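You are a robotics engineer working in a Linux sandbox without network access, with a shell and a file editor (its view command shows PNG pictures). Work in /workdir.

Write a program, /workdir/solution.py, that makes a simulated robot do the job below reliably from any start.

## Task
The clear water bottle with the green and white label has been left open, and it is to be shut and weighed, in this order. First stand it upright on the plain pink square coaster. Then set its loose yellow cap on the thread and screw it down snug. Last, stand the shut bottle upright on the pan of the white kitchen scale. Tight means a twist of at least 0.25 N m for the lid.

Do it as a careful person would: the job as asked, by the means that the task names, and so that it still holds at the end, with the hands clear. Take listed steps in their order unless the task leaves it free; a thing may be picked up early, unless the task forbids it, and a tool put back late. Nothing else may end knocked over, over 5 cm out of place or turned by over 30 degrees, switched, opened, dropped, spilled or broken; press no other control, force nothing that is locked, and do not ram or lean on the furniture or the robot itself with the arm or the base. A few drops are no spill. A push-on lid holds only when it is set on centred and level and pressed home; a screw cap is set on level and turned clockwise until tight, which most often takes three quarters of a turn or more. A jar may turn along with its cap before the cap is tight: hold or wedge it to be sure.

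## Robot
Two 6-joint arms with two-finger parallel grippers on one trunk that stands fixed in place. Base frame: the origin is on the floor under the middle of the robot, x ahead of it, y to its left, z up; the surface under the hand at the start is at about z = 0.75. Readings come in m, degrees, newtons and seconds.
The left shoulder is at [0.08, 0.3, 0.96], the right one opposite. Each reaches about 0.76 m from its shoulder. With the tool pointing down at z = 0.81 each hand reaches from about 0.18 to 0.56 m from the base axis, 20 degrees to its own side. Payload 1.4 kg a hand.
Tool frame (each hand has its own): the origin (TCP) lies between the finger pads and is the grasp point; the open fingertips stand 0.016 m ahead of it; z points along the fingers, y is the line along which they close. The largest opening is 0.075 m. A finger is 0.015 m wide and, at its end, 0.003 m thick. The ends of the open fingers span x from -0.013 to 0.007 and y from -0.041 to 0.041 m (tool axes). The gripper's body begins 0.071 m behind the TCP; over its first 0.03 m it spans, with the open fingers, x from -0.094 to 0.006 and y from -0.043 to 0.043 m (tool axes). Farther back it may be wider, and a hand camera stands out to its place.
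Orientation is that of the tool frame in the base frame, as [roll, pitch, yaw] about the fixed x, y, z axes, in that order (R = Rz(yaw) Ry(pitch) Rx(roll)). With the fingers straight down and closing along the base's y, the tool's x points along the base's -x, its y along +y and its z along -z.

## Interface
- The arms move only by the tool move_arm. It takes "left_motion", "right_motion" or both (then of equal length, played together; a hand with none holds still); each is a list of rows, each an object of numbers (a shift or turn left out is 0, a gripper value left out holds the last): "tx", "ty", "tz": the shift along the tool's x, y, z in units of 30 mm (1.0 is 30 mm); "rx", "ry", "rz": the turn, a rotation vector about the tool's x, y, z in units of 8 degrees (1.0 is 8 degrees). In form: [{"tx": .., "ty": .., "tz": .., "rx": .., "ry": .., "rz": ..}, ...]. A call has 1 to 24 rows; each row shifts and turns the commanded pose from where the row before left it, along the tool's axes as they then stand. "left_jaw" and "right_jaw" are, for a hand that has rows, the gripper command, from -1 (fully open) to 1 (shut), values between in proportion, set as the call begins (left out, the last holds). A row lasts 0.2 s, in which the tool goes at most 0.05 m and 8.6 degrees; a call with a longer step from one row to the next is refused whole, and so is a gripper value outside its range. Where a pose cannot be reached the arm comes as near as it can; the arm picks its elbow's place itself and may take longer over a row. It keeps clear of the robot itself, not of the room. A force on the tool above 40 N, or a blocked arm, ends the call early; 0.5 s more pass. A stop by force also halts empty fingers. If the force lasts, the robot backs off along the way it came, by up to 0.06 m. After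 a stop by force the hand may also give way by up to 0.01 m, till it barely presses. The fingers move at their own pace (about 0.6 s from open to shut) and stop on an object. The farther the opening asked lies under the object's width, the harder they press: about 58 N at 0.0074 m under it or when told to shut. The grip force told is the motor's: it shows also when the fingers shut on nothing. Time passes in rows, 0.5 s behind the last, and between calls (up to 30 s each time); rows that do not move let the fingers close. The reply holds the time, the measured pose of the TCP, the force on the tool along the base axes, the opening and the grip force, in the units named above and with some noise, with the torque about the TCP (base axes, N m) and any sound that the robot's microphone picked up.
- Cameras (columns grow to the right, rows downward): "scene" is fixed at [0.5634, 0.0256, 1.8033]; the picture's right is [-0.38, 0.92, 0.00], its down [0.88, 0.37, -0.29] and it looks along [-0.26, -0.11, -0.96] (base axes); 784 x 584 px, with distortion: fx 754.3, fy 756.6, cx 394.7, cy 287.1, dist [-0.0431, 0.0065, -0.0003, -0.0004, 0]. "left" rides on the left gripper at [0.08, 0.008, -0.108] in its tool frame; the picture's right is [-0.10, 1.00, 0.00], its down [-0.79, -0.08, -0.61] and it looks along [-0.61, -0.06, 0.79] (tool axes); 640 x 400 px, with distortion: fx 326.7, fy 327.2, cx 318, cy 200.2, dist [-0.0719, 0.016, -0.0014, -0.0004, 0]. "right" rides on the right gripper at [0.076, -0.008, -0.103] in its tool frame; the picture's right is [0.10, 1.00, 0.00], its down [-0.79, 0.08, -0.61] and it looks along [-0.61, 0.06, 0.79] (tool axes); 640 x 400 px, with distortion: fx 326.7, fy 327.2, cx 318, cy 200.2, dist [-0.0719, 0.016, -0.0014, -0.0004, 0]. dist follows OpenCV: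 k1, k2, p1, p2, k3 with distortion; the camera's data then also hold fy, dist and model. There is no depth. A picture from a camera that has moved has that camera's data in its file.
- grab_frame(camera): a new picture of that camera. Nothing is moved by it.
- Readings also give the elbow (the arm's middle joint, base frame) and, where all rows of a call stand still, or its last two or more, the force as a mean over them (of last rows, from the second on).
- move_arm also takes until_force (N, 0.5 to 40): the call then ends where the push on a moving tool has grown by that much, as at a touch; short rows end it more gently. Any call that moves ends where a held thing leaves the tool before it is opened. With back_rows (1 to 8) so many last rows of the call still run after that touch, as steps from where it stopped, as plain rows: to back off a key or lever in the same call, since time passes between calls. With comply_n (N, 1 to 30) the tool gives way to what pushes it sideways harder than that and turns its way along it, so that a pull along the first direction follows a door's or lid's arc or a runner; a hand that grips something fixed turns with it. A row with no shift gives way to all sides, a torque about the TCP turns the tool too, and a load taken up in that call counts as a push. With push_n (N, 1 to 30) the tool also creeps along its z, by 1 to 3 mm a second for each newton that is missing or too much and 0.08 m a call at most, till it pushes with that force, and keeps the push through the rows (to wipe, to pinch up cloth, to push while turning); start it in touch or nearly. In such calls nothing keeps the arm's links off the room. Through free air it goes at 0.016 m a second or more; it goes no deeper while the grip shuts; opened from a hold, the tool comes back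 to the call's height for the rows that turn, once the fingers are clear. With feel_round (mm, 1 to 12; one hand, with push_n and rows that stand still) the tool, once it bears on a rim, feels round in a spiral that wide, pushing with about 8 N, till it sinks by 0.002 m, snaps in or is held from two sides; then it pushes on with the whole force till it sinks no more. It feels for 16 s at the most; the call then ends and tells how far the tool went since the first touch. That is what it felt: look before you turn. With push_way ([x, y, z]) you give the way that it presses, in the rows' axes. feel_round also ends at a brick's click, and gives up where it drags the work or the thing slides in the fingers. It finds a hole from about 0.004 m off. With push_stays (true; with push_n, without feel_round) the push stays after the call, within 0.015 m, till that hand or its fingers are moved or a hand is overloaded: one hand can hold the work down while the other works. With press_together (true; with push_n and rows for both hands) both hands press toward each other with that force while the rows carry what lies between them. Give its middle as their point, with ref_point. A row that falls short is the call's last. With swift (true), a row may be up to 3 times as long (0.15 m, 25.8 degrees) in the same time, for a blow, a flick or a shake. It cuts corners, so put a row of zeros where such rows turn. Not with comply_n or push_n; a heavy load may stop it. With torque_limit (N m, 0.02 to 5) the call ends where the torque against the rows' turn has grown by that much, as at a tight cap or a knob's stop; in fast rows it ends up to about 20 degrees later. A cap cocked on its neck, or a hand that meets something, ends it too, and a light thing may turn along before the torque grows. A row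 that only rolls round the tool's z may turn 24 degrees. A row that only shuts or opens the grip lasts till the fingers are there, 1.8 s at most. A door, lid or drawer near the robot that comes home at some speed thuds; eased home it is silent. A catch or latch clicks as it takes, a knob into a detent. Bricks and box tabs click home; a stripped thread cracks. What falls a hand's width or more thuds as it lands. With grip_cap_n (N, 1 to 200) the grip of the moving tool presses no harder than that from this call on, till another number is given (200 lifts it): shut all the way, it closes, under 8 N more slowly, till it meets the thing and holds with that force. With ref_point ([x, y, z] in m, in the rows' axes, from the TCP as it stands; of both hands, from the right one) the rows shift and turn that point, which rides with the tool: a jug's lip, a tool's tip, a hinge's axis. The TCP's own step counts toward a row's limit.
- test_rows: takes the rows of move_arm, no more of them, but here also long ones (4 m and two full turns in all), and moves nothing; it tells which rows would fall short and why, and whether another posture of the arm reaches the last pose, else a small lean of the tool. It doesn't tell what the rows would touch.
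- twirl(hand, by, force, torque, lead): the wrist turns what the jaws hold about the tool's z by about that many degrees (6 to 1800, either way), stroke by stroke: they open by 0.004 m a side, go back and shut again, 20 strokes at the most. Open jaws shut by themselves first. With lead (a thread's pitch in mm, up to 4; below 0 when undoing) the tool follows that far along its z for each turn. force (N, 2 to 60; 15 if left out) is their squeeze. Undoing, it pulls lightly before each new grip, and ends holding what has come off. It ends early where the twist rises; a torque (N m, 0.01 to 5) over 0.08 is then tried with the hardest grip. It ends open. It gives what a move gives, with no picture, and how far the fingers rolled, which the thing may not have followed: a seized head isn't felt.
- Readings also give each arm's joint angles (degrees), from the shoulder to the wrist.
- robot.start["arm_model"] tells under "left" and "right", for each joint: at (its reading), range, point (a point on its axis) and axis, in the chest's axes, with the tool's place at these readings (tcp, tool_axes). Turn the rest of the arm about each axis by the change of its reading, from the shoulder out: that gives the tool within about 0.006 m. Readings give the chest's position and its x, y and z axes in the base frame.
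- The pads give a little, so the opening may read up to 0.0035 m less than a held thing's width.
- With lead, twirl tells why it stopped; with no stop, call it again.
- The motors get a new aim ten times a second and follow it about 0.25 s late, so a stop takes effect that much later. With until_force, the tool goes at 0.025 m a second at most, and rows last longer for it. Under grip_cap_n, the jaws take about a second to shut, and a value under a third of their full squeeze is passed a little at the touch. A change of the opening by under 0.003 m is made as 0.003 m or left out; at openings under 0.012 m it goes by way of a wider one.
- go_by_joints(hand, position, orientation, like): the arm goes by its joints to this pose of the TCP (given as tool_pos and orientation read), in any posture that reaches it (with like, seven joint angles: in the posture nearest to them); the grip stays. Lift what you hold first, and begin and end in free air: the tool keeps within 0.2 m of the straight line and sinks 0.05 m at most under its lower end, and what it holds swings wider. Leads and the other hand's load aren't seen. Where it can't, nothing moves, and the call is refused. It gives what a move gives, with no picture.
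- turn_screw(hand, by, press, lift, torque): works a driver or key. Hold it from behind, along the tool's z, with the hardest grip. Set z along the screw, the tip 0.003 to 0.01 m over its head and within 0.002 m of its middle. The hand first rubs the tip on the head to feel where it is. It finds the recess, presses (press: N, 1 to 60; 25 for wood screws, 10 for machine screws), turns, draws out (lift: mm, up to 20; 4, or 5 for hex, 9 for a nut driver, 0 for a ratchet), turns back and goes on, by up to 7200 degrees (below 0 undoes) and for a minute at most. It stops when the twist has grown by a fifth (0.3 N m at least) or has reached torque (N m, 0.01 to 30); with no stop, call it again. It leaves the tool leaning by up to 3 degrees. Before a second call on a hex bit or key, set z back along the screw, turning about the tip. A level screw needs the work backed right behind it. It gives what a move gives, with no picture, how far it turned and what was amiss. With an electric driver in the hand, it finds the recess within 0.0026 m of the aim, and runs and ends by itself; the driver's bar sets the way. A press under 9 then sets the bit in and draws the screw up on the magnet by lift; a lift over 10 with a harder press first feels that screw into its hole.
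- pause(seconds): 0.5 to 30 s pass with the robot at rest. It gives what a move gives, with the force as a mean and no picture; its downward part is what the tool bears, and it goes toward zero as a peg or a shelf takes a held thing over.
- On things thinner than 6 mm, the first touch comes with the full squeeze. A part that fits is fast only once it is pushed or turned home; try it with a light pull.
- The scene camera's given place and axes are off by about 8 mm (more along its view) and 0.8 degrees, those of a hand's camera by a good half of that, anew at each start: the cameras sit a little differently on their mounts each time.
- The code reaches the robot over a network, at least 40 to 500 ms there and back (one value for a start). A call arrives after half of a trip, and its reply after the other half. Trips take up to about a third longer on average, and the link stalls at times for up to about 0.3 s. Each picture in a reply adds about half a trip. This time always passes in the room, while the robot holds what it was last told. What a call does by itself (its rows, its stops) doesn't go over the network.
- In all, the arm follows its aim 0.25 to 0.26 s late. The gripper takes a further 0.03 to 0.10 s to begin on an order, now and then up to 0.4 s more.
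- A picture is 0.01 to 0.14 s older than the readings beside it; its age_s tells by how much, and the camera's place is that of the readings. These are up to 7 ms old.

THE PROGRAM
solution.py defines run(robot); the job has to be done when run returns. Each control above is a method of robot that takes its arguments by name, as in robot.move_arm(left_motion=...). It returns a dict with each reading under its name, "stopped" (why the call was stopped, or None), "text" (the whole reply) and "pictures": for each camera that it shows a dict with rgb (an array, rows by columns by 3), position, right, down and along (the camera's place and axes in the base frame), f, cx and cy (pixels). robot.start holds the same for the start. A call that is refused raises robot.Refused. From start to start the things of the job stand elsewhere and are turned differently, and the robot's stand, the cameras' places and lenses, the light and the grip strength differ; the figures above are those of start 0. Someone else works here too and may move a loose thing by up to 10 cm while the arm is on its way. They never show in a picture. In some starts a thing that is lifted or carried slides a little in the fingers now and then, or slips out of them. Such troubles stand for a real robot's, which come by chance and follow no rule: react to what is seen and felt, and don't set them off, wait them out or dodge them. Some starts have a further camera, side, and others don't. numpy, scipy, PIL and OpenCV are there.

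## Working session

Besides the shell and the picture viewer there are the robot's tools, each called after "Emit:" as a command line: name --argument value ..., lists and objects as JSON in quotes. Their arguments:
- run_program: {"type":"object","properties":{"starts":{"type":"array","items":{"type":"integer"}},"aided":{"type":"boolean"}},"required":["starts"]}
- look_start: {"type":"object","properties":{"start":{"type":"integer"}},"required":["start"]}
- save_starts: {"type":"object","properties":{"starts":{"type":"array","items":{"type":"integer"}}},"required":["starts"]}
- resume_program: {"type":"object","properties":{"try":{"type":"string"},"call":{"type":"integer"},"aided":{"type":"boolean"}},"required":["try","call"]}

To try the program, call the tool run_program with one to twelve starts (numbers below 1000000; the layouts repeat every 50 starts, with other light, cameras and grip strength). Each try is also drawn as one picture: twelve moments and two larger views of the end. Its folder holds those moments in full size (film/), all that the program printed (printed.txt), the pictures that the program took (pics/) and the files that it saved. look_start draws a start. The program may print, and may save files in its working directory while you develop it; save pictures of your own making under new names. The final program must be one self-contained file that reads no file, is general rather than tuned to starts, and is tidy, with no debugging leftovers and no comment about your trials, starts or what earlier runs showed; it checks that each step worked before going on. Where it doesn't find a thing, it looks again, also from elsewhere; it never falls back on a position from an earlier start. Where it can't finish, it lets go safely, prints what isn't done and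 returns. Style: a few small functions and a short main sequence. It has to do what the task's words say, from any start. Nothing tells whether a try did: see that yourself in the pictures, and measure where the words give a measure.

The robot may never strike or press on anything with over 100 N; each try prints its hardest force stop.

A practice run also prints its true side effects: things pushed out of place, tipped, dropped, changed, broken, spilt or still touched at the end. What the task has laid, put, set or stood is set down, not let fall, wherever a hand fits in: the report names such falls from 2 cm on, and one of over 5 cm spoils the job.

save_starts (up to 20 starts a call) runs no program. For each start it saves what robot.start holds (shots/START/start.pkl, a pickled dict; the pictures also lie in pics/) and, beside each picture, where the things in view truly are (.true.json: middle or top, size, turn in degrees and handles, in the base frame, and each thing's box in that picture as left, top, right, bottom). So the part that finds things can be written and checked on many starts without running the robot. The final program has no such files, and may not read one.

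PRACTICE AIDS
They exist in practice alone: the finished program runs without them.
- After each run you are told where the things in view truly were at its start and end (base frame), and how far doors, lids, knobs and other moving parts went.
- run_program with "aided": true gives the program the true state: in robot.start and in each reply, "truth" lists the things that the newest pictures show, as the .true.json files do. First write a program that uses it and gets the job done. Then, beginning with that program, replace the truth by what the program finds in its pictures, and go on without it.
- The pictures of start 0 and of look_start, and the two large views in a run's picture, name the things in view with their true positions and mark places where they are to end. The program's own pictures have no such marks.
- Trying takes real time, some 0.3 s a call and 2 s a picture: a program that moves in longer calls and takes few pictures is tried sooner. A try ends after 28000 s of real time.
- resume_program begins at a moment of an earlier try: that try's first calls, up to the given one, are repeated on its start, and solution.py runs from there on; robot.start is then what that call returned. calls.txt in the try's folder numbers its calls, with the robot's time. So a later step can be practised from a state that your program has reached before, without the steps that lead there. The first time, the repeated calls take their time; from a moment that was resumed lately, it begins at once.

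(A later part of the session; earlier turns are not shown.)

```bash
cd /workdir; wc -l solution.py dev/src/*.py; cat dev/build.sh; cat dev/src/head.py dev/src/vision.py
```

```text
  878 solution.py
   24 dev/src/corrupt.py
   59 dev/src/debug.py
   19 dev/src/draw.py
   25 dev/src/exp1.py
   15 dev/src/exp2.py
   29 dev/src/exp3.py
   18 dev/src/exp4.py
   42 dev/src/gather.py
   60 dev/src/head.py
  199 dev/src/motion.py
  403 dev/src/task.py
  216 dev/src/vision.py
 1987 total
cd /workdir/dev/src; cat "$@" > /workdir/solution.py; python3 -m py_compile /workdir/solution.py
"""Stand the bottle on the coaster, screw its cap on, and stand it on the scale.

The arms are soft and their readings are some degrees off, so every fine move is steered by
the hand cameras, which match the outlines of the things and measure them against each other.
"""
from collections import namedtuple
from contextlib import suppress

import cv2
import numpy as np
from scipy.spatial.transform import Rotation

TABLE, SAFE_HEIGHT, OPEN = 0.75, 1.05, 0.075

# Sizes of the bottle and its cap in m, heights from the bottle's foot
LABEL_LOW, LABEL_HIGH, BODY_RADIUS = 0.0615, 0.1108, 0.032
RING_HEIGHT, RING_RADIUS, RING_HALF = 0.199, 0.0161, 0.0018
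CAP_RADIUS, CAP_HALF, CAP_ROUND = 0.0154, 0.0064, 0.0008

UP, LEVEL = np.array([0.0, 0.0, 1.0]), np.array([1.0, 1.0, 0.0])
RANDOM = np.random.default_rng(0)
norm = np.linalg.norm


class Trouble(Exception):
    """A step did not come off."""


def unit(heading):
    return np.array([np.cos(np.radians(heading)), np.sin(np.radians(heading)), 0.0])


def turn(vector):
    return cv2.Rodrigues(np.asarray(vector, float))[0]


def rotvec(matrix):
    return Rotation.from_matrix(matrix).as_rotvec()


def tool_axes(heading, tilt):
    """Fingers closing level, leaning by tilt from straight down toward heading."""
    return Rotation.from_euler("ZY", [heading, -tilt], degrees=True).as_matrix() @ np.diag([-1.0, 1.0, -1.0])


def upward(pose):
    """The axis of a matched thing, whose pose is x, y, z, yaw, lean along x, lean along y."""
    return np.r_[pose[4:], 1] / norm(np.r_[pose[4:], 1])


def first(choices, what):
    """The first of some postures, if there is one."""
    for choice in choices:
        return choice
    raise Trouble(f"no posture reaches {what}")


def fanned(step, widest):
    """0, step, -step, 2 step, ..."""
    return np.array(sorted(range(widest, -widest - 1, -step), key=abs))


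# Outlines: each shape lists groups of (colour channel, probes inside an edge, probes outside it).

def arc(radius, z, start, end, count):
    angles = np.radians(np.linspace(start, end, count))
    return np.c_[radius * np.cos(angles), radius * np.sin(angles), z + 0 * angles]


def across(points, sine):
    """Outward directions at points of a level circle, square to a view that looks down by that sine."""
    normals = points[:, :1] * [sine, 0, -np.sqrt(1 - sine ** 2)] + points * [0, abs(sine), 0]
    return normals / norm(normals, axis=1)[:, None]


def cap_shape(width, sine, channel="yellow"):
    low = -np.sign(sine) * CAP_HALF
    near, far = arc(CAP_RADIUS, low, -80, 80, 12), arc(CAP_RADIUS - CAP_ROUND, -low, 100, 260, 12)
    flip = [1, 1, 1] if sine > 0 else [-1, 1, -1]
    edges = [(points, across(points, sine) * flip) for points in (near, far)]
    edges += [(np.linspace([0, s * CAP_RADIUS, -0.8 * CAP_HALF], [0, s * CAP_RADIUS, 0.6 * CAP_HALF], 6), np.array([0, s, 0])) for s in (-1, 1)]
    return [(channel, points - width * out, points + width * out) for points, out in edges]


def loose_cap_shape(width, sine):
    """The cap on the table, told from other yellow things by having no green next to it."""
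    return cap_shape(width, sine, "plain yellow")


def shaded_cap_shape(width, sine):
    """In the hand's shadow the cap turns brown, but it still lacks blue."""
    return cap_shape(width, sine, "amber")


def cap_top_shape(width, sine):
    """The cap without its lower edge, which merges with the ring once it is on the bottle."""
    return shaded_cap_shape(width, sine)[1:]


def cap_skirt_shape(width, sine):
    """The lower edge of the cap and the foot of its sides, which the finger before it does not hide."""
    edge, inset = arc(CAP_RADIUS, -CAP_HALF, -80, 50, 10), min(width, 0.002)
    side = lambda radius, top: np.linspace([0, radius, -0.8 * CAP_HALF], [0, radius, top * CAP_HALF], 6)
    sides = [("amber", side(s * (RING_RADIUS - inset), top), side(s * (RING_RADIUS + width), top)) for s, top in ((-1, 0.3), (1, -0.2))]
    return sides + [("yellow", edge + inset * UP, edge - width * UP)]


def ring_shape(width, sine):
    """The yellow ring under the neck: the lower edge of its near side, and its two ends."""
    band = arc(RING_RADIUS, 0, -75, 75, 11)
    ends = np.vstack([arc(RING_RADIUS, 0, -105, -75, 3), arc(RING_RADIUS, 0, 75, 105, 3)])
    wide, inset = np.sign(ends) * [0, 1, 0], min(width, 0.0015)
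    return [("amber", band - (RING_HALF - inset) * UP, band - (RING_HALF + width) * UP), ("amber", ends - inset * wide, ends + width * wide)]


def mouth_shape(width, sine):
    """The ring as it shows from above, around the open neck."""
    band = arc(0.015, 0, 0, 345, 24)
    return [("yellow", band, band + (width + 0.0015) * across(band, sine)), ("yellow", band, 0.3 * band)]


def flanks(beyond, low, high):
    """Points along both sides of the bottle's body, or somewhat beyond them."""
    return np.vstack([np.linspace([0.003, y, low], [0.003, y, high], 7) for y in (BODY_RADIUS + beyond, -BODY_RADIUS - beyond)])


def label_shape(width, sine):
    """The green band at the foot of the label and the line at its top, which show even in the hand's shadow."""
    edge, line = arc(BODY_RADIUS, 0, -70, 70, 12), arc(BODY_RADIUS, LABEL_HIGH - LABEL_LOW, -70, 70, 12)
    beside = (max(width, 0.002) + 0.001) * UP
    return [("ink", edge + min(width, 0.003) * UP, edge - width * UP),
            ("green", flanks(-width, 0.0015, 0.004), flanks(width, 0.0015, 0.004)),
            ("ink", np.vstack([line, line]), np.vstack([line - beside, line + beside]))]


def bottle_shape(width, sine):
    """The label and the ring under the neck, about the label's foot."""
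    rise = (RING_HEIGHT - LABEL_LOW) * UP
    ring = [(channel, inner + rise, outer + rise) for channel, inner, outer in ring_shape(width, sine)]
    return label_shape(width, sine) + ring


def axis_shape(width, sine):
    """The bottle with the sides of its label as edges of any colour, which tell its lean best."""
    sides = [flanks(step * width, 0.004, 0.045) for step in (0, 0, -1.5, 1.5)]
    foot, _, *upper = bottle_shape(width, sine)
    return [foot, ("edge", np.vstack(sides[:2]), np.vstack(sides[2:])), *upper]


def box_edges(half_x, half_y, corner, width):
    along = np.linspace(-1, 1, 7)[:, None]
    edges = [(s * half_x * np.eye(3)[0] + along * [0, half_y - corner, 0], s * np.eye(3)[0]) for s in (-1, 1)]
    edges += [(s * half_y * np.eye(3)[1] + along * [half_x - corner, 0, 0], s * np.eye(3)[1]) for s in (-1, 1)]
    return [("pale", points - width * out, points + width * out) for points, out in edges]


def coaster_shape(width, sine):
    return box_edges(0.045, 0.045, 0.008, width)


def scale_shape(width, sine):
    """The outline of the white top and the dark button at the display's end, about the middle of the pan."""
    button, pan = np.array([-0.086, -0.055, 0]), np.array([0.018, 0, 0])
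    groups = box_edges(0.11, 0.085, 0.025, width) + [("dark", button + arc(0.006, 0, 0, 315, 8), button + arc(0.016, 0, 0, 315, 8))]
    return [(channel, inner - pan, outer - pan) for channel, inner, outer in groups]


def finger_shape(width, sine):
    """Inner and outer edge of each open fingertip, in the tool's axes."""
    groups = []
    for s in (-1, 1):
        inner = np.linspace([0.002, s * 0.0378, 0.016], [-0.009, s * 0.0378, 0.016], 8)
        outer = np.linspace([0.007, s * 0.0412, 0.01], [0.007, s * 0.0441, -0.007], 8)
        out = np.array([0, s * width, 0])
        groups += [("dark", inner + out, inner - out), ("dark", outer - out, outer + out)]
    return groups


Thing = namedtuple("Thing", "name shape is_round height probe least_score")
BOTTLE = Thing("bottle", bottle_shape, True, TABLE + LABEL_LOW, 0.006, 0.24)
AXIS = Thing("bottle's axis", axis_shape, True, None, 0.006, 0.26)
LABEL = Thing("label", label_shape, True, TABLE + LABEL_LOW, 0.004, 0.3)
RING = Thing("neck", ring_shape, True, TABLE + RING_HEIGHT, 0.003, 0.28)
MOUTH = Thing("mouth", mouth_shape, True, None, 0.003, 0.28)
CAP = Thing("cap", loose_cap_shape, True, TABLE + CAP_HALF, 0.006, 0.35)
CAP_AFAR = Thing("cap from above", cap_shape, True, None, 0.006, 0.35)
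CAP_NEAR = Thing("cap at the fingers", shaded_cap_shape, True, None, 0.006, 0.4)
CAP_TOP = Thing("cap on the bottle", cap_top_shape, True, None, 0.004, 0.48)
CAP_SKIRT = Thing("cap in the hand", cap_skirt_shape, True, None, 0.003, 0.3)
COASTER = Thing("coaster", coaster_shape, False, TABLE + 0.002, 0.01, 0.25)
SCALE = Thing("scale", scale_shape, False, TABLE + 0.018, 0.016, 0.25)
FINGERS = Thing("fingertips", finger_shape, False, 0.0, 0.004, 0.35)
SURE = 0.5  # a score that leaves no doubt


class View:
    """A picture as colour contrasts, in which outlines are matched."""

    def __init__(self, picture, position, axes):
        K = np.array([[picture["f"], 0, picture["cx"]], [0, picture.get("fy", picture["f"]), picture["cy"]], [0, 0, 1]])
        rgb = cv2.undistort(np.float32(picture["rgb"]), K, np.array(picture.get("dist", [0] * 5), float))
        r, g, b = cv2.split(rgb)
        r *= np.clip(1.24 / np.median((r + 1) / (g + 1)), 1, 1.15)  # wood and wall are warm: take out a green cast
        total = r + g + b + 60
        self.channels = {"yellow": (g - b - np.maximum(0.7 * (r - g), 2.5 * (g - r))) / total / 0.11,
                         "amber": (np.minimum(g, r) - b) / (g + b + 20) / 0.2,
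                         "green": (g - r) / total / 0.1,
                         "pale": np.minimum(np.minimum(r, g), b) / (np.maximum(np.maximum(r, g), b) + 100) / 0.15,
                         "dark": -np.log(total) / 0.6,
                         "edge": np.sqrt(norm(cv2.Sobel(np.log(rgb + 20), -1, 1, 0), axis=2)) / 0.4}
        self.channels["ink"] = self.channels["green"] + 0.5 * self.channels["dark"]
        greenery = cv2.dilate(cv2.blur(self.channels["green"], (5, 5)), np.ones((31, 31)))
        self.channels["plain yellow"] = np.maximum(self.channels["yellow"], 0) * (greenery < 0.4)
        self.position, self.project, self.focal = position, K @ axes, picture["f"]

    def blurred(self, channel, blur):
        if (channel, blur) not in self.channels:
            self.channels[channel, blur] = cv2.GaussianBlur(self.channels[channel], (0, 0), blur)
        return self.channels[channel, blur]

    def score(self, thing, poses, width):
        """How well the outline fits at each pose; round things are turned to face the camera."""
        rays = poses[:, :3] - self.position
        yaw = np.arctan2(-rays[:, 1], -rays[:, 0]) if thing.is_round else poses[:, 3]
        up = np.c_[poses[:, 4:], np.ones(len(poses))]
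        up /= norm(up, axis=1)[:, None]
        side = np.cross(up, np.c_[np.cos(yaw), np.sin(yaw), 0 * yaw])
        side /= norm(side, axis=1)[:, None]
        frames = np.float32(self.project @ np.stack([np.cross(side, up), side, up, rays], axis=2))
        middle = rays.mean(axis=0)
        blur = round(max(0.8, 0.45 * width * self.focal / norm(middle)) * 3) / 3
        marks = []
        for channel, inner, outer in thing.shape(width, -middle[2] / norm(middle)):
            points = np.float32(np.c_[np.vstack([inner, outer]), np.ones(2 * len(inner))])
            u, v, depth = (frames.reshape(-1, 4) @ points.T).reshape(len(poses), 3, -1).transpose(1, 0, 2)
            depth = np.maximum(depth, 1e-3)
            values = cv2.remap(self.blurred(channel, blur), u / depth, v / depth, cv2.INTER_LINEAR, borderValue=np.nan)
            contrast = np.nan_to_num(np.subtract(*np.hsplit(values, 2)))
            marks.append((contrast / (0.6 + np.abs(contrast))).mean(axis=1))
        return 0.6 * np.mean(marks, axis=0) + 0.4 * np.min(marks, axis=0)

    def refine(self, thing, pose, spread, bounds, probe):
        """Cross-entropy search around a pose, with ever finer probes."""
        finest = 2 * norm(pose[:3] - self.position) / self.focal
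        poses = pose + spread * RANDOM.normal(size=(400, 6))
        for width in np.r_[np.geomspace(max(0.8 * probe, finest), finest, 10), [finest] * 10]:
            poses = np.clip(poses, *bounds)
            best = poses[np.argsort(-self.score(thing, poses, width))[:50]]
            pose = best.mean(axis=0)
            poses = pose + RANDOM.normal(size=(400, 50)) @ (best - pose) / 5.5
        return self.score(thing, pose[None], finest)[0], pose

    def search(self, thing, centre, reach, bounds, probe):
        """Refine the few most promising of many random poses."""
        poses = np.clip(centre + RANDOM.uniform(-1, 1, (60000, 6)) * reach, *bounds)
        scores = np.concatenate([self.score(thing, part, probe) for part in np.split(poses, 6)])
        spread = np.minimum(reach / [3, 3, 3, 3, 1, 1], [probe] * 3 + [0.15, 8 * probe, 8 * probe])
        for _ in range(7):
            pose = poses[scores.argmax()]
            scores[norm(poses[:, :3] - pose[:3], axis=1) < reach[0] / 8] = -1
            yield self.refine(thing, pose, spread, bounds, probe)

    def match(self, thing, centre, reach, lean):
        """Score and pose of the best fit within reach of the centre and leaning by no more than lean."""
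        centre, reach = np.r_[centre, 0, 0, 0], np.r_[reach * np.ones(3), 2 * np.pi * (thing in (COASTER, SCALE)), lean, lean]
        bounds = centre - reach, centre + reach
        fits = list(self.search(thing, centre, reach * [1, 1, 1, 0.5, 0.3, 0.3], bounds, thing.probe))
        pose = max(fits, key=lambda fit: fit[0])[1]
        fits += self.search(thing, pose, np.minimum(reach, [0.015, 0.015, 0.01, 0.1, 0.08, 0.08]), bounds, thing.probe / 2.5)
        return max(fits, key=lambda fit: fit[0])

    def find(self, thing, centre, reach, lean):
        score, pose = self.match(thing, centre, reach, lean)
        if score < thing.least_score:
            raise Trouble(f"the {thing.name} is not where it was expected")
        return pose
```

```bash
cd /workdir; cat dev/src/motion.py
```

```text
def camera_axes(picture):
    return np.array([picture["right"], picture["down"], picture["along"]])


class Arm:
    """One arm with its gripper and camera. Its joint angles are the motors' plus offsets learnt from pictures."""

    JOINTS = [0, 1, 3, 4, 5, 6]
    STIFFNESS = np.array([80, 80, 80, 12.5, 11, 11])  # N m per radian
    FRICTION = np.radians([0.25, 0.6, 0.55, 0.5, 0.4, 0.25])  # by how much each joint trails its command
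    DOUBT = np.radians([0.3, 0.8, 0.6, 1.5, 1.5, 2.5])  # by how much each reading may be off
    SPARE = np.radians([5, 5, 15, 5, 6, 5])  # room kept to the ends of each range
    RUN_UP = np.radians([1.2, -2, -1.5, 1.5, 2, 2])  # the detour of a fine shift

    def __init__(self, robot, side, readings):
        self.robot, self.side, self.readings = robot, side, readings
        self.inward = 1 if side == "right" else -1
        model, chest = robot.start["arm_model"][side], np.array(robot.start["chest position"])
        self.q = self.zero = np.radians(model["at"])[self.JOINTS]
        self.limits = np.radians(model["range"])[self.JOINTS].T
        self.points = np.array(model["point"])[self.JOINTS] + chest
        self.axes = np.array([axis / norm(axis) for axis in np.array(model["axis"])[self.JOINTS]])
        self.tool = np.array(model["tcp"]) + chest, Rotation.from_matrix(np.array(model["tool_axes"]).T).as_matrix()
        self.offsets, self.lead, self.load = np.zeros(6), np.zeros(6), 0.0
        self.sent = p, R = self.reading()
        picture = robot.start["pictures"][side]
        self.mount = (picture["position"] - p) @ R, camera_axes(picture) @ R
        self.lens = self.mount[0]

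    def forward(self, q):
        """Position, axes and Jacobian of the tool."""
        R, shift, points, axes = np.eye(3), np.zeros(3), [], []
        for axis, point, angle in zip(self.axes, self.points, q - self.zero):
            points.append(R @ point + shift)
            axes.append(R @ axis)
            step = turn(axis * angle)
            R, shift = R @ step, shift + R @ (point - step @ point)
        p = R @ self.tool[0] + shift
        return p, R @ self.tool[1], np.hstack([np.cross(axes, p - points), axes]).T

    def solve(self, p, R, margin=0.0):
        """Joint angles for a pose, or None where it is out of reach."""
        q, weight = self.q, np.array([1, 1, 1, 0.2, 0.2, 0.2])
        for _ in range(30):
            at, axes, J = self.forward(q)
            error, J = weight * np.r_[p - at, rotvec(R @ axes.T)], weight[:, None] * J
            if norm(error) < 5e-5:
                room = np.minimum(q - self.offsets - self.limits[0], self.limits[1] - q + self.offsets)
                return q if all(room > margin * self.SPARE) else None
            step = np.linalg.solve(J.T @ J + 1e-4 * np.eye(6), J.T @ error)
            q = q + step * min(1, 0.4 / np.abs(step).max())
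            q[2] = max(q[2], 0.05)
        return None

    def reaches(self, p, R, margin=1.0):
        return self.solve(p, R, margin) is not None

    def read(self, name):
        return np.array(self.readings[f"{self.side}_{name}"])

    def reading(self):
        return self.read("tool_pos"), Rotation.from_euler("xyz", self.read("orientation"), degrees=True).as_matrix()

    def corrected(self, p, R):
        (p1, R1, _), (p0, R0, _) = self.forward(self.q), self.forward(self.q - self.offsets)
        return p + p1 - p0, R1 @ R0.T @ R

    def pose(self):
        """Where the tool is."""
        return self.corrected(*self.reading())

    def aim(self):
        """Where the tool was told to be."""
        return self.forward(self.q)[:2]

    def heading(self):
        return np.degrees(np.arctan2(*self.aim()[1][:2, 1] * [-1, 1]))

    def heading_to(self, point):
        return np.degrees(np.arctan2(*(point - self.points[0])[1::-1]))

    def line(self, p, R, speed):
        """Joint angles along an eased straight line, or along a joint move where the line leaves the reach."""
        p0, R0 = self.aim()
        spin = rotvec(R @ R0.T)
        count = int(max(norm(p - p0), 0.3 * norm(spin)) / speed / 0.2) + 2
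        shares = 0.5 - 0.5 * np.cos(np.pi * np.arange(1, count + 1) / count)
        path = [self.solve(p0 + share * (p - p0), turn(share * spin) @ R0) for share in shares]
        if path[-1] is None:
            raise Trouble(f"the {self.side} hand does not reach {p.round(2)}")
        if any(q is None for q in path):
            return [self.q + share * (path[-1] - self.q) for share in shares]
        return path

    def rows_to(self, q):
        """Rows that bring the joints to q, leading them by their friction and by their sag under the load."""
        self.lead = np.clip(self.lead + 4 * (q - self.q), -self.FRICTION, self.FRICTION)
        self.q = q
        p, R, _ = self.forward(q - self.offsets + self.lead + self.load * self.forward(q)[2][2] / self.STIFFNESS)
        shift, spin = (p - self.sent[0]) @ self.sent[1], rotvec(self.sent[1].T @ R)
        self.sent = p, R
        parts = int(max(norm(shift) / 0.048, np.degrees(norm(spin)) / 8.4)) + 1
        steps = [np.r_[turn(-spin * i / parts) @ shift / 0.03, np.degrees(spin) / 8] / parts for i in range(parts)]
        return [dict(zip(("tx", "ty", "tz", "rx", "ry", "rz"), step.tolist())) for step in steps]

    def send(self, rows, more=False, **options):
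        """Run rows. Where they end early, as at a knock or when a held thing slips out, the step is given up."""
        self.readings.update(self.robot.move_arm(**{f"{self.side}_motion": rows}, **options))
        if self.readings["stopped"] or "short by" in self.readings["text"]:
            shortfall = norm(self.sent[0] - self.reading()[0])
            self.q = np.radians(self.read("joint angles"))[self.JOINTS] + self.offsets
            self.sent, self.lead = self.reading(), np.zeros(6)
            if self.readings["stopped"] or shortfall > 0.02 or more:
                raise Trouble(f"the {self.side} arm was stopped: {self.readings['stopped'] or 'it fell short'}")

    def play(self, path):
        rows = [row for q in path for row in self.rows_to(q)]
        for first_row in range(0, len(rows), 24):
            self.send(rows[first_row:first_row + 24], more=first_row + 24 < len(rows))

    def move(self, p, R=None, speed=0.12):
        self.play(self.line(p, self.aim()[1] if R is None else R, speed))

    def move_toward(self, p, tilt, speed):
        """Go as far as the arm reaches toward a place and a tilt."""
        (p0, R0), R = self.aim(), self.aim()[1] if tilt is None else tool_axes(self.heading(), tilt)
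        poses = ((p0 + share * (p - p0), turn(share * rotvec(R @ R0.T)) @ R0) for share in np.linspace(1, 0, 9))
        self.move(*next((pose for pose in poses if self.reaches(*pose, 0.1)), (p0, R0)), speed)

    def nudge(self, shift):
        """A fine shift, by way of a rise and a new descent, so that friction holds each joint back alike every time."""
        p, R = self.aim()
        q = self.line(p + shift, R, 1.0)[-1]
        self.play([q + share * self.RUN_UP for share in (0.5, 1, 1, 0.9, 0.65, 0.35, 0.1, 0)])

    def swing(self, pivot, angle):
        """Turn the hand about the upright through the pivot."""
        p, R = self.aim()
        spins = [turn(np.radians(part) * UP) for part in np.linspace(0, angle, int(abs(angle) / 6) + 2)[1:]]
        path = [self.solve(pivot + spin @ (p - pivot), spin @ R) for spin in spins]
        self.play([q for q in path if q is not None] or [self.q])

    def overhead(self, p, heading):
        """A pose clear of all that stands on the table, over p or drawn back from it."""
        poses = ((np.r_[p[:2], SAFE_HEIGHT] - back * unit(self.heading_to(p)), tool_axes(heading, tilt))
                 for back in np.arange(0, 0.3, 0.015) for tilt in (35, 48, 25))
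        return first((pose for pose in poses if self.reaches(*pose)), "the air over the table")

    def travel(self, p, heading, tilt, speed=0.25):
        """Go up, across and down."""
        if self.aim()[0][2] < SAFE_HEIGHT - 0.04:
            self.move(*self.overhead(self.aim()[0], self.heading()), speed)
        if p[2] < SAFE_HEIGHT - 0.04:
            self.move(*self.overhead(p, heading), speed)
        self.move(p, tool_axes(heading, tilt), speed)

    def park(self):
        """Go out of the way, and give the pose anew so that the robot's command is the one kept here."""
        self.travel(np.array([0.26, -0.5 * self.inward, 1.04]), -10 * self.inward, 27)
        self.sent = p, R = self.forward(self.q - self.offsets)[:2]
        angles = Rotation.from_matrix(R).as_euler("xyz", degrees=True)
        self.readings.update(self.robot.go_by_joints(hand=self.side, position=p.tolist(), orientation=angles.tolist()))

    def grip(self, gap, force=25):
        """Set the opening, and tell the one reached."""
        rows = [{"tx": 0.0}] * (7 if gap < self.read("finger_gap") - 0.005 else 2)
        self.send(rows, grip_cap_n=force, **{f"{self.side}_jaw": 1 - 2 * gap / OPEN})
        return self.read("finger_gap")

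    def picture(self):
        return self.robot.grab_frame(camera=self.side)["pictures"][self.side]

    def look(self):
        picture = self.picture()
        R = camera_axes(picture).T @ self.mount[1]
        p, R = self.corrected(picture["position"] - R @ self.mount[0], R)
        return View(picture, p + R @ self.lens, self.mount[1] @ R.T)

    def sight(self, thing, guess, reach):
        """Where a thing is. Its height is known and it stands level, so what it shows otherwise is the joints' error."""
        view = self.look()
        pose = view.find(thing, guess, [reach, reach, min(0.05, 0.7 * reach)], 0.16)
        p, _, J = self.forward(self.q)
        shifts = J[:3] + np.cross(J[3:].T, pose[:3] - p).T
        along = (pose[:3] - view.position) * [1, 1, 0] / norm((pose[:3] - view.position)[:2])
        noise = np.array([0.003, 0.01 if thing is BOTTLE else 0.1])
        effects = np.array([shifts[2], along @ J[3:]]) * self.DOUBT / noise[:, None]
        errors = np.array([guess[2] - pose[2], along @ np.cross(upward(pose), UP)]) / noise
        change = self.DOUBT * (effects.T @ np.linalg.solve(effects @ effects.T + np.eye(2), errors))
        self.offsets, self.q = self.offsets + change, self.q + change
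        return np.r_[(pose[:3] + shifts @ change)[:2], guess[2]]

    def find_lens(self):
        """The camera's true place on the hand follows from where it shows the open fingertips."""
        score, pose = View(self.picture(), *self.mount).match(FINGERS, np.zeros(3), 0.018, 0.0)
        if score > FINGERS.least_score:
            self.lens = self.mount[0] - pose[:3]
```

```bash
cd /workdir; cat dev/src/task.py
```

```text
BOTTLE_WEIGHT, BOTTLE_FORCE = 4.9, 55  # N
BOTTLE_SQUEEZE, BOTTLE_HELD, CAP_FREE = 0.053, 0.056, 0.05  # openings of the fingers
CARRY_HEIGHT, CARRY_SAG = 0.017, 0.005
LABEL_TO_GRIP, LABEL_TO_HOLD, LABEL_TO_RING = 0.043 * UP, 0.024 * UP, (RING_HEIGHT - LABEL_LOW) * UP
CAP_HOVER, CAP_SEATED = 0.027, 0.015  # heights of the cap's middle over the ring
FINGER_CORNER = np.array([0.007, 0, 0.016])
TIGHT = 0.45  # N m as read: the 0.25 asked for, and the joints' friction on top
ROUNDS = 8


class Job:
    """The two arms, and what is known so far. The bottle's place is the middle of its label's foot."""

    def __init__(self, robot):
        readings = dict(robot.start)
        self.robot, self.left, self.right = robot, Arm(robot, "left", readings), Arm(robot, "right", readings)
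        self.places, self.bottle, self.misled = {}, None, False
        self.cap_grip, self.capped, self.steps_done = None, False, 0


# Looking for things

def fixed_view(job, camera="scene"):
    picture = job.robot.grab_frame(camera=camera)["pictures"][camera]
    return View(picture, np.array(picture["position"]), camera_axes(picture))


def views(job, fixed):
    """Views from one place after another, each with the doubt about its height."""
    for camera in sorted(set(job.robot.start["pictures"]) - {"left", "right"}) if fixed else ():
        yield fixed_view(job, camera), 0.0
    for arm in (job.right, job.left):
        for heading in arm.inward * np.array([30, 52, 8]):
            arm.travel(np.r_[arm.points[0][:2], 1.06] + 0.26 * unit(heading), heading, 33)
            view = arm.look()
            arm.park()
            yield view, 0.04


def survey(job, thing, middle=(0.5, 0), reach=(0.3, 0.48)):
    """Roughly where a thing is, looking from elsewhere till one view shows it clearly or two agree."""
    sightings = {}
    for view, doubt in views(job, thing is not BOTTLE):
        score, pose = view.match(thing, np.r_[middle, thing.height], np.r_[reach, doubt], 3 * doubt)
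        place = np.r_[pose[:2], thing.height]
        if score > thing.least_score:
            agreeing = [earlier for earlier in sightings.values() if norm(earlier - place) < 0.08]
            if agreeing or score > (0.3 if thing is BOTTLE else SURE):
                return (agreeing + [place])[0]
            sightings[score] = place
    if not sightings:
        raise Trouble(f"the {thing.name} is nowhere to be seen")
    return sightings[max(sightings)]


def follow(job, view, target):
    """Whether the target shows where it was, or clearly near by, which is then noted as its place."""
    for reach, least in ((0.008, target.least_score), (0.13, 0.43)):
        score, pose = view.match(target, job.places[target], reach * LEVEL, 0.0)
        if score > least:
            if reach > 0.1:
                job.places[target] = pose[:3]
            return True
    return False


def find_target(job, target):
    if target not in job.places:
        job.places[target] = survey(job, target)
    elif not follow(job, fixed_view(job), target):
        job.places[target] = survey(job, target, job.places[target][:2], (0.13, 0.13))
    return job.places[target]


def bottle_from_above(job, view, guess, reach):
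    """The bottle's place as its cap shows it or, while it is open, its ring; None if that does not show."""
    for thing, rise in [(CAP_AFAR, 0.009)] * job.capped + [(MOUTH, 0.002)]:
        score, pose = view.match(thing, guess + LABEL_TO_RING + rise * UP, reach * LEVEL, 0.0)
        if score > thing.least_score:
            return np.r_[pose[:2], guess[2]]
    return None


def find_bottle(job, target):
    """Where the bottle stands, on the target or else on the table: as the scene camera shows it, unless that has misled."""
    on_target, bottle = job.places[target] + LABEL_LOW * UP, None
    if not job.misled:
        view = fixed_view(job)
        ahead = np.array([0.56, 0, BOTTLE.height])
        for guess, reach in ((on_target, 0.04), (job.bottle, 0.12), (ahead, 0.3)):
            if bottle is None and guess is not None:
                bottle = bottle_from_above(job, view, guess, reach)
    if bottle is None:
        bottle = survey(job, BOTTLE)
    job.misled = False
    job.bottle = np.r_[bottle[:2], BOTTLE.height]
    return np.r_[bottle[:2], on_target[2]] if norm((bottle - on_target) * LEVEL) < 0.07 else job.bottle


def stand_off(arm, point, height, backs, headings, tilts):
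    """The first posture in reach that faces a point from some way back."""
    spots = ((np.r_[point[:2], height] - back * unit(heading), heading, tilt) for back in backs for heading in headings for tilt in tilts)
    return first((spot for spot in spots if arm.reaches(spot[0], tool_axes(*spot[1:]))), "a place to look from")


# The bottle

def side_poses(arm, point, tilts=(76, 82, 87)):
    """Headings and tilts with which the hand can come at the bottle, take it and lift it, the best first."""
    point = np.r_[point[:2], BOTTLE.height] + LABEL_TO_GRIP
    for margin, beyond in ((1.0, 0.01), (0.3, -0.008)):
        for tilt in tilts if beyond > 0 else tilts[::-1]:
            for heading in arm.heading_to(point) + arm.inward * fanned(5, 70):
                shifts = 0.05 * UP + beyond * unit(heading), -0.06 * unit(heading)
                if all(arm.reaches(point + shift, tool_axes(heading, tilt), margin) for shift in shifts):
                    yield heading, tilt


def side_pose(*where):
    return first(side_poses(*where), "the bottle from the side")


def face_bottle(arm, bottle):
    """Look at the bottle from above, then from low down till all of it is in view, and tell where it is."""
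    for look in range(4):
        height, nearest, tilts = (bottle[2] + 0.135, 0.135, (50,)) if look else (1.04, 0.17, (22, 29, 36))
        headings = side_pose(arm, bottle)[0] + arm.inward * fanned(10, 40)
        arm.travel(*stand_off(arm, bottle, height, nearest + np.arange(0, 0.2, 0.02), headings, tilts))
        expected, bottle = bottle - arm.aim()[0], arm.sight(BOTTLE, bottle, 0.12)
        if norm(bottle - arm.aim()[0] - expected) < 0.017 * look:
            return bottle
    raise Trouble("the bottle's place stays in doubt")


def grasp_bottle(arm, bottle, rise):
    heading, tilt = side_pose(arm, bottle)
    R = tool_axes(heading, tilt)
    arm.move(bottle + rise - 0.06 * unit(heading), R)
    bottle = arm.sight(LABEL, bottle, 0.06)
    for back in (0.03, 0.0):
        spots = (bottle + rise - (back + short) * unit(heading) for short in np.arange(0, 0.011, 0.002))
        arm.move(first((p for p in spots if arm.reaches(p + 0.04 * UP + 0.002 * unit(heading), R, 0)), "the bottle"), R, 0.06)
        bottle = arm.look().find(LABEL, bottle, [0.012, 0.012, 0.005], 0.12)[:3]
    if not BOTTLE_HELD < arm.grip(BOTTLE_SQUEEZE, BOTTLE_FORCE) < 0.068:
        raise Trouble("the fingers missed the bottle")
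    return tilt


def label_in_hand(arm):
    return arm.look().find(LABEL, arm.pose()[0] - LABEL_TO_GRIP - 0.01 * UP, [0.015, 0.015, 0.025], 0.14)[:3]


def carry(job, arm, target, tilt):
    """Take the held bottle to just over the target, in stages that make up for slides in the fingers and for a moved target."""
    height, shift = target.height + CARRY_HEIGHT + LABEL_LOW, np.zeros(3)
    label = label_in_hand(arm)
    arm.load = BOTTLE_WEIGHT
    arm.move(arm.aim()[0] + (height + CARRY_SAG - label[2]) * UP, speed=0.04)
    for _ in range(10):
        label, view = label_in_hand(arm) - CARRY_SAG * UP, fixed_view(job)
        seen = bottle_from_above(job, view, label + shift, 0.05)
        shift = shift if seen is None else seen - label
        job.bottle = np.r_[(label + shift)[:2], BOTTLE.height]
        follow(job, view, target)
        way = (job.places[target] - label - shift) * LEVEL
        if norm(way) < 0.005:
            break
        p = arm.pose()[0] + way * min(1, 0.11 / norm(way)) + (height - label[2]) * UP
        arm.move(p, tool_axes(side_pose(arm, p, (tilt,))[0] if norm(way) > 0.02 else arm.heading(), tilt), 0.025)
    return label_in_hand(arm)[2] - LABEL_LOW - target.height


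def set_down(arm, drop):
    """Lower the bottle, then stop bearing its weight till the hand sinks no more."""
    arm.move(arm.aim()[0] - drop * UP, speed=0.025)
    arm.load = 0.0
    for _ in range(5):
        p = arm.pose()[0]
        arm.move(p)
        if p[2] - arm.pose()[0][2] < 0.004:
            return


def back_off(arm):
    away = -unit(arm.heading())
    arm.grip(OPEN)
    arm.move_toward(arm.pose()[0] + 0.06 * away, None, 0.05)
    arm.move_toward(arm.aim()[0] + 0.06 * UP + 0.04 * away, 55, 0.12)


def stand_on(job, target, tolerance):
    """Move the bottle till it is seen standing in the middle of the target, and tell where it stands."""
    for attempt in range(4):
        place, bottle = find_target(job, target), find_bottle(job, target)
        if norm((place - bottle) * LEVEL) < tolerance * (1 + attempt / 4):
            return bottle
        arm = first((arm for arm in (job.right, job.left) if all(any(side_poses(arm, point)) for point in (bottle, place))), "the bottle")
        job.misled = True
        bottle = face_bottle(arm, bottle)
        job.misled = False
        tilt = grasp_bottle(arm, bottle, LABEL_TO_GRIP)
        set_down(arm, carry(job, arm, target, tilt))
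        back_off(arm)
        arm.park()
    raise Trouble(f"the bottle is not in the middle of the {target.name}")


# The cap

def hand_at_cap(cap, heading, tilt, depth=0.002):
    """The pose in which the lowest corners of the fingertips lie this deep under the cap's middle."""
    R = tool_axes(heading, tilt)
    return cap - 0.003 * unit(heading) - depth * UP - R @ FINGER_CORNER, R


def plan_stroke(arm, neck, limit):
    """The first heading, the tilt and the angle of the longest clockwise stroke in reach that begins under the limit."""
    plans, shifts = [], (0.01 * UP, 0.04 * UP + 0.008 * unit(arm.heading_to(neck)))
    for tilt in (30, 35, 40, 45, 50):
        headings = [heading for heading in arm.heading_to(neck) + np.arange(-45, 46, 5) if heading < limit
                    and all(arm.reaches(*hand_at_cap(neck + shift, heading, tilt), 0.7) for shift in shifts)]
        if len(headings) > 3:
            plans.append((min(round(np.ptp(headings)), 40), -tilt, max(headings), min(np.ptp(headings), 60)))
    _, tilt, heading, angle = first(sorted(plans, reverse=True), "the neck")
    return heading, -tilt, angle


def cap_in_hand(arm, view):
    p, R = arm.pose()
    return view.find(CAP_NEAR, p + R @ [0.003, 0, 0.016], 0.012, 0.05)[:3]


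def take_hold(arm, thing, cap, posture, depth, force):
    """Centre the open fingers on the cap, shut them, and tell where the cap is."""
    for attempt in range(6):
        seen = arm.look().find(thing, cap, [0.015, 0.015, 0.007], 0.02)[:3]
        cap = seen if norm(seen - cap) > 0.005 else (seen + cap) / 2
        error = hand_at_cap(cap, *posture, depth)[0] - arm.pose()[0]
        if norm(error[:2]) < 0.0028 and abs(error[2]) < 0.0022 + 0.0003 * attempt:
            break
        arm.nudge(error * (1 if norm(error) > 0.006 else 0.8))
    if not 0.026 < arm.grip(0.0, force) < 0.035:
        raise Trouble("the fingers missed the cap")
    return cap


def hover_over_cap(arm, cap, bottle, tilt):
    """Bring the hand over the cap from a side that is clear of the bottle, and tell the cap's place and the heading."""
    def clearance(heading):
        return min(0.1, *(norm((cap + along * unit(heading) - bottle)[:2]) for along in np.linspace(-0.25, 0.04, 15)))

    for _ in range(4):
        headings = [h for h in arm.heading_to(cap) + fanned(10, 60) if arm.reaches(*hand_at_cap(cap, h, tilt))]
        heading = first(sorted(headings, key=clearance, reverse=True), "the cap")
        arm.travel(cap + 0.11 * UP - 0.04 * unit(heading), heading, 25)
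        seen = arm.look().find(CAP, cap, [0.12, 0.12, 0.03], 0.05)[:3]
        if norm((seen - cap)[:2]) < 0.04:
            return seen, heading
        cap = np.r_[seen[:2], cap[2]]
    raise Trouble("the cap's place stays in doubt")


def pick_cap(job, arm, cap, bottle, tilt):
    """Take the cap with the fingers leaning as they will over the bottle, so that it stays level."""
    seen, heading = hover_over_cap(arm, cap, bottle, tilt)
    arm.grip(0.058)
    for rise in (0.025, 0.008):
        arm.move(*hand_at_cap(seen + rise * UP, heading, tilt), 0.06)
        seen = arm.look().find(CAP_NEAR, seen, 0.02, 0.05)[:3]
    arm.move(arm.aim()[0] + hand_at_cap(seen, heading, tilt)[0] - arm.pose()[0], speed=0.02)
    take_hold(arm, CAP_NEAR, seen, (heading, tilt), 0.002, 25)
    job.cap_grip, job.capped = (arm.aim()[0], heading, tilt), True
    arm.move(arm.aim()[0] + 0.015 * UP, speed=0.03)
    p, R = arm.pose()
    beyond_tips = ((cap_in_hand(arm, arm.look()) - p) @ R - FINGER_CORNER) @ [0.85, 0, 0.53]
    if beyond_tips > 0.0042 or arm.read("finger_gap") < 0.029:
        raise Trouble("the cap sits badly in the fingers")


def cap_to_ring(arm, watcher, bottle, neck):
    """From the held cap to the ring on the neck. Each of the two cameras tells the part across its line of sight."""
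    view, side = arm.look(), watcher.look()
    cap, ring = cap_in_hand(arm, view), view.find(RING, neck, [0.008, 0.008, 0.0025], 0.03)[:3]
    body = side.find(AXIS, bottle, 0.018, 0.1)
    skirt = body[:3] + (LABEL_TO_RING[2] + CAP_HOVER) * upward(body)
    for reach in (0.018, [0.002, 0.002, 0.007]):
        skirt = side.find(CAP_SKIRT, skirt, reach, 0.0)[:3]
        over = body[:3] + (skirt - body[:3])[2] * upward(body)
        ways = np.cross(UP, [cap - view.position, skirt - side.position])
        level = np.linalg.solve(ways[:, :2], [ways[0] @ (ring - cap), ways[1] @ (over - skirt)])
        skirt[:2] = over[:2] - level
    return np.r_[level, (body[:3] + LABEL_TO_RING - skirt)[2]]


def seat_cap(arm, watcher, bottle, neck, heading, tilt):
    """Centre the cap over the neck and lower it. If it stays on the rim, make up for its drift on the way down, and try again."""
    arm.travel(hand_at_cap(neck + (CAP_HOVER + 0.008) * UP, heading, tilt)[0], heading, tilt, 0.12)
    neck = arm.look().find(RING, neck, [0.015, 0.015, 0.008], 0.03)[:3]
    drifts = [-0.0007 * unit(heading)]
    for descent in range(10):
        lead = (np.mean(drifts, axis=0) + 0.0001 * descent * RANDOM.normal(size=3)) * LEVEL + CAP_HOVER * UP
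        for attempt in range(12):
            above = cap_to_ring(arm, watcher, bottle, neck)
            error = above + lead
            if norm(error[:2]) < 0.0007 + 0.0001 * attempt and abs(error[2]) < 0.004:
                break
            arm.nudge(error * (1 if norm(error) > 0.006 else 0.75))
        drop = (CAP_HOVER - error[2] - CAP_SEATED + 0.002) * UP
        arm.move(arm.aim()[0] - drop, speed=0.012)
        below = cap_to_ring(arm, watcher, bottle, neck)
        if norm(below[:2]) < 0.003 and -below[2] < CAP_SEATED + 0.003:
            return
        drifts.append(np.clip(below - above, -0.0025, 0.0025))
        arm.nudge(drop)
    raise Trouble("the cap does not go onto the neck")


def screw_down(arm, cap, heading, tilt, angle):
    """Turn the cap clockwise, stroke by stroke, till the twist on the hand shows that it is tight."""
    steps = int(angle / 10)
    for turned in np.arange(0, 900, angle):
        cap = take_hold(arm, CAP_TOP, cap, (heading, tilt), 0.004, 25 if turned < 450 else 35)
        pivot = cap + arm.aim()[0] - arm.pose()[0]
        for _ in range(steps):
            arm.swing(pivot, -angle / steps)
            if arm.read("torque")[2] > TIGHT:
                return
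        arm.grip(CAP_FREE)
        arm.swing(pivot, angle)
    raise Trouble("the cap does not come tight")


def shut_bottle(job, bottle):
    holder, turner = job.right, job.left
    limit = side_pose(holder, bottle)[0] - 50
    heading, tilt, _ = plan_stroke(turner, bottle + LABEL_TO_RING, limit)
    turner.travel(*stand_off(turner, bottle, 1.06 - 0.003 * tilt, (0.1, 0.08, 0.13), heading + fanned(10, 40), (tilt,)))
    neck = turner.sight(BOTTLE, bottle, 0.07) + LABEL_TO_RING
    heading, tilt, angle = plan_stroke(turner, neck, limit)
    job.capped = job.capped and bool(turner.look().match(CAP_TOP, neck + 0.012 * UP, [0.008, 0.008, 0.005], 0.03)[0] > SURE)
    turner.park()
    cap = None if job.capped else survey(job, CAP)
    bottle = face_bottle(holder, bottle)
    if job.capped:
        turner.grip(CAP_FREE)
        turner.travel(hand_at_cap(neck + CAP_HOVER * UP, heading, tilt)[0], heading, tilt)
    else:
        pick_cap(job, turner, cap, bottle, tilt)
        seat_cap(turner, holder, bottle, neck, heading, tilt)
        job.cap_grip = None
        turner.grip(CAP_FREE)
    grasp_bottle(holder, bottle, LABEL_TO_HOLD)
    screw_down(turner, neck + CAP_SEATED * UP, heading, tilt, angle)
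    turner.grip(OPEN)
    turner.park()
    back_off(holder)
    holder.park()


def let_go(job):
    """Put down what the hands still hold, and draw them back."""
    for arm in (job.left, job.right):
        gap = arm.read("finger_gap")
        if job.cap_grip and arm is job.left and gap > 0.026:
            if norm(arm.aim()[0] - job.cap_grip[0]) > 0.03:
                arm.travel(job.cap_grip[0] + 0.02 * UP, *job.cap_grip[1:], 0.12)
            arm.move(job.cap_grip[0], speed=0.02)
            job.capped = False
        if arm.load and gap > BOTTLE_HELD:
            set_down(arm, 0.02)
        job.cap_grip, arm.load = None, 0.0
        if arm.aim()[1][2, 2] > -0.45:
            back_off(arm)
        arm.grip(OPEN)
        arm.park()


def work(job):
    if job.steps_done < 2:
        job.steps_done = 0
        bottle = stand_on(job, COASTER, 0.01)
        job.steps_done = 1
        shut_bottle(job, bottle)
        job.steps_done = 2
    stand_on(job, SCALE, 0.025)


def run(robot):
    job = Job(robot)
    job.left.find_lens()
    job.right.find_lens()
    for _ in range(ROUNDS):
        try:
            let_go(job)
            return work(job)
        except (Trouble, robot.Refused) as trouble:
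            print(f"Trouble: {trouble}")
    with suppress(Trouble, robot.Refused):
        let_go(job)
    steps = "stand the bottle on the coaster", "screw the cap on", "stand the bottle on the scale"
    print("Not done:", ", ".join(steps[job.steps_done:]))
```

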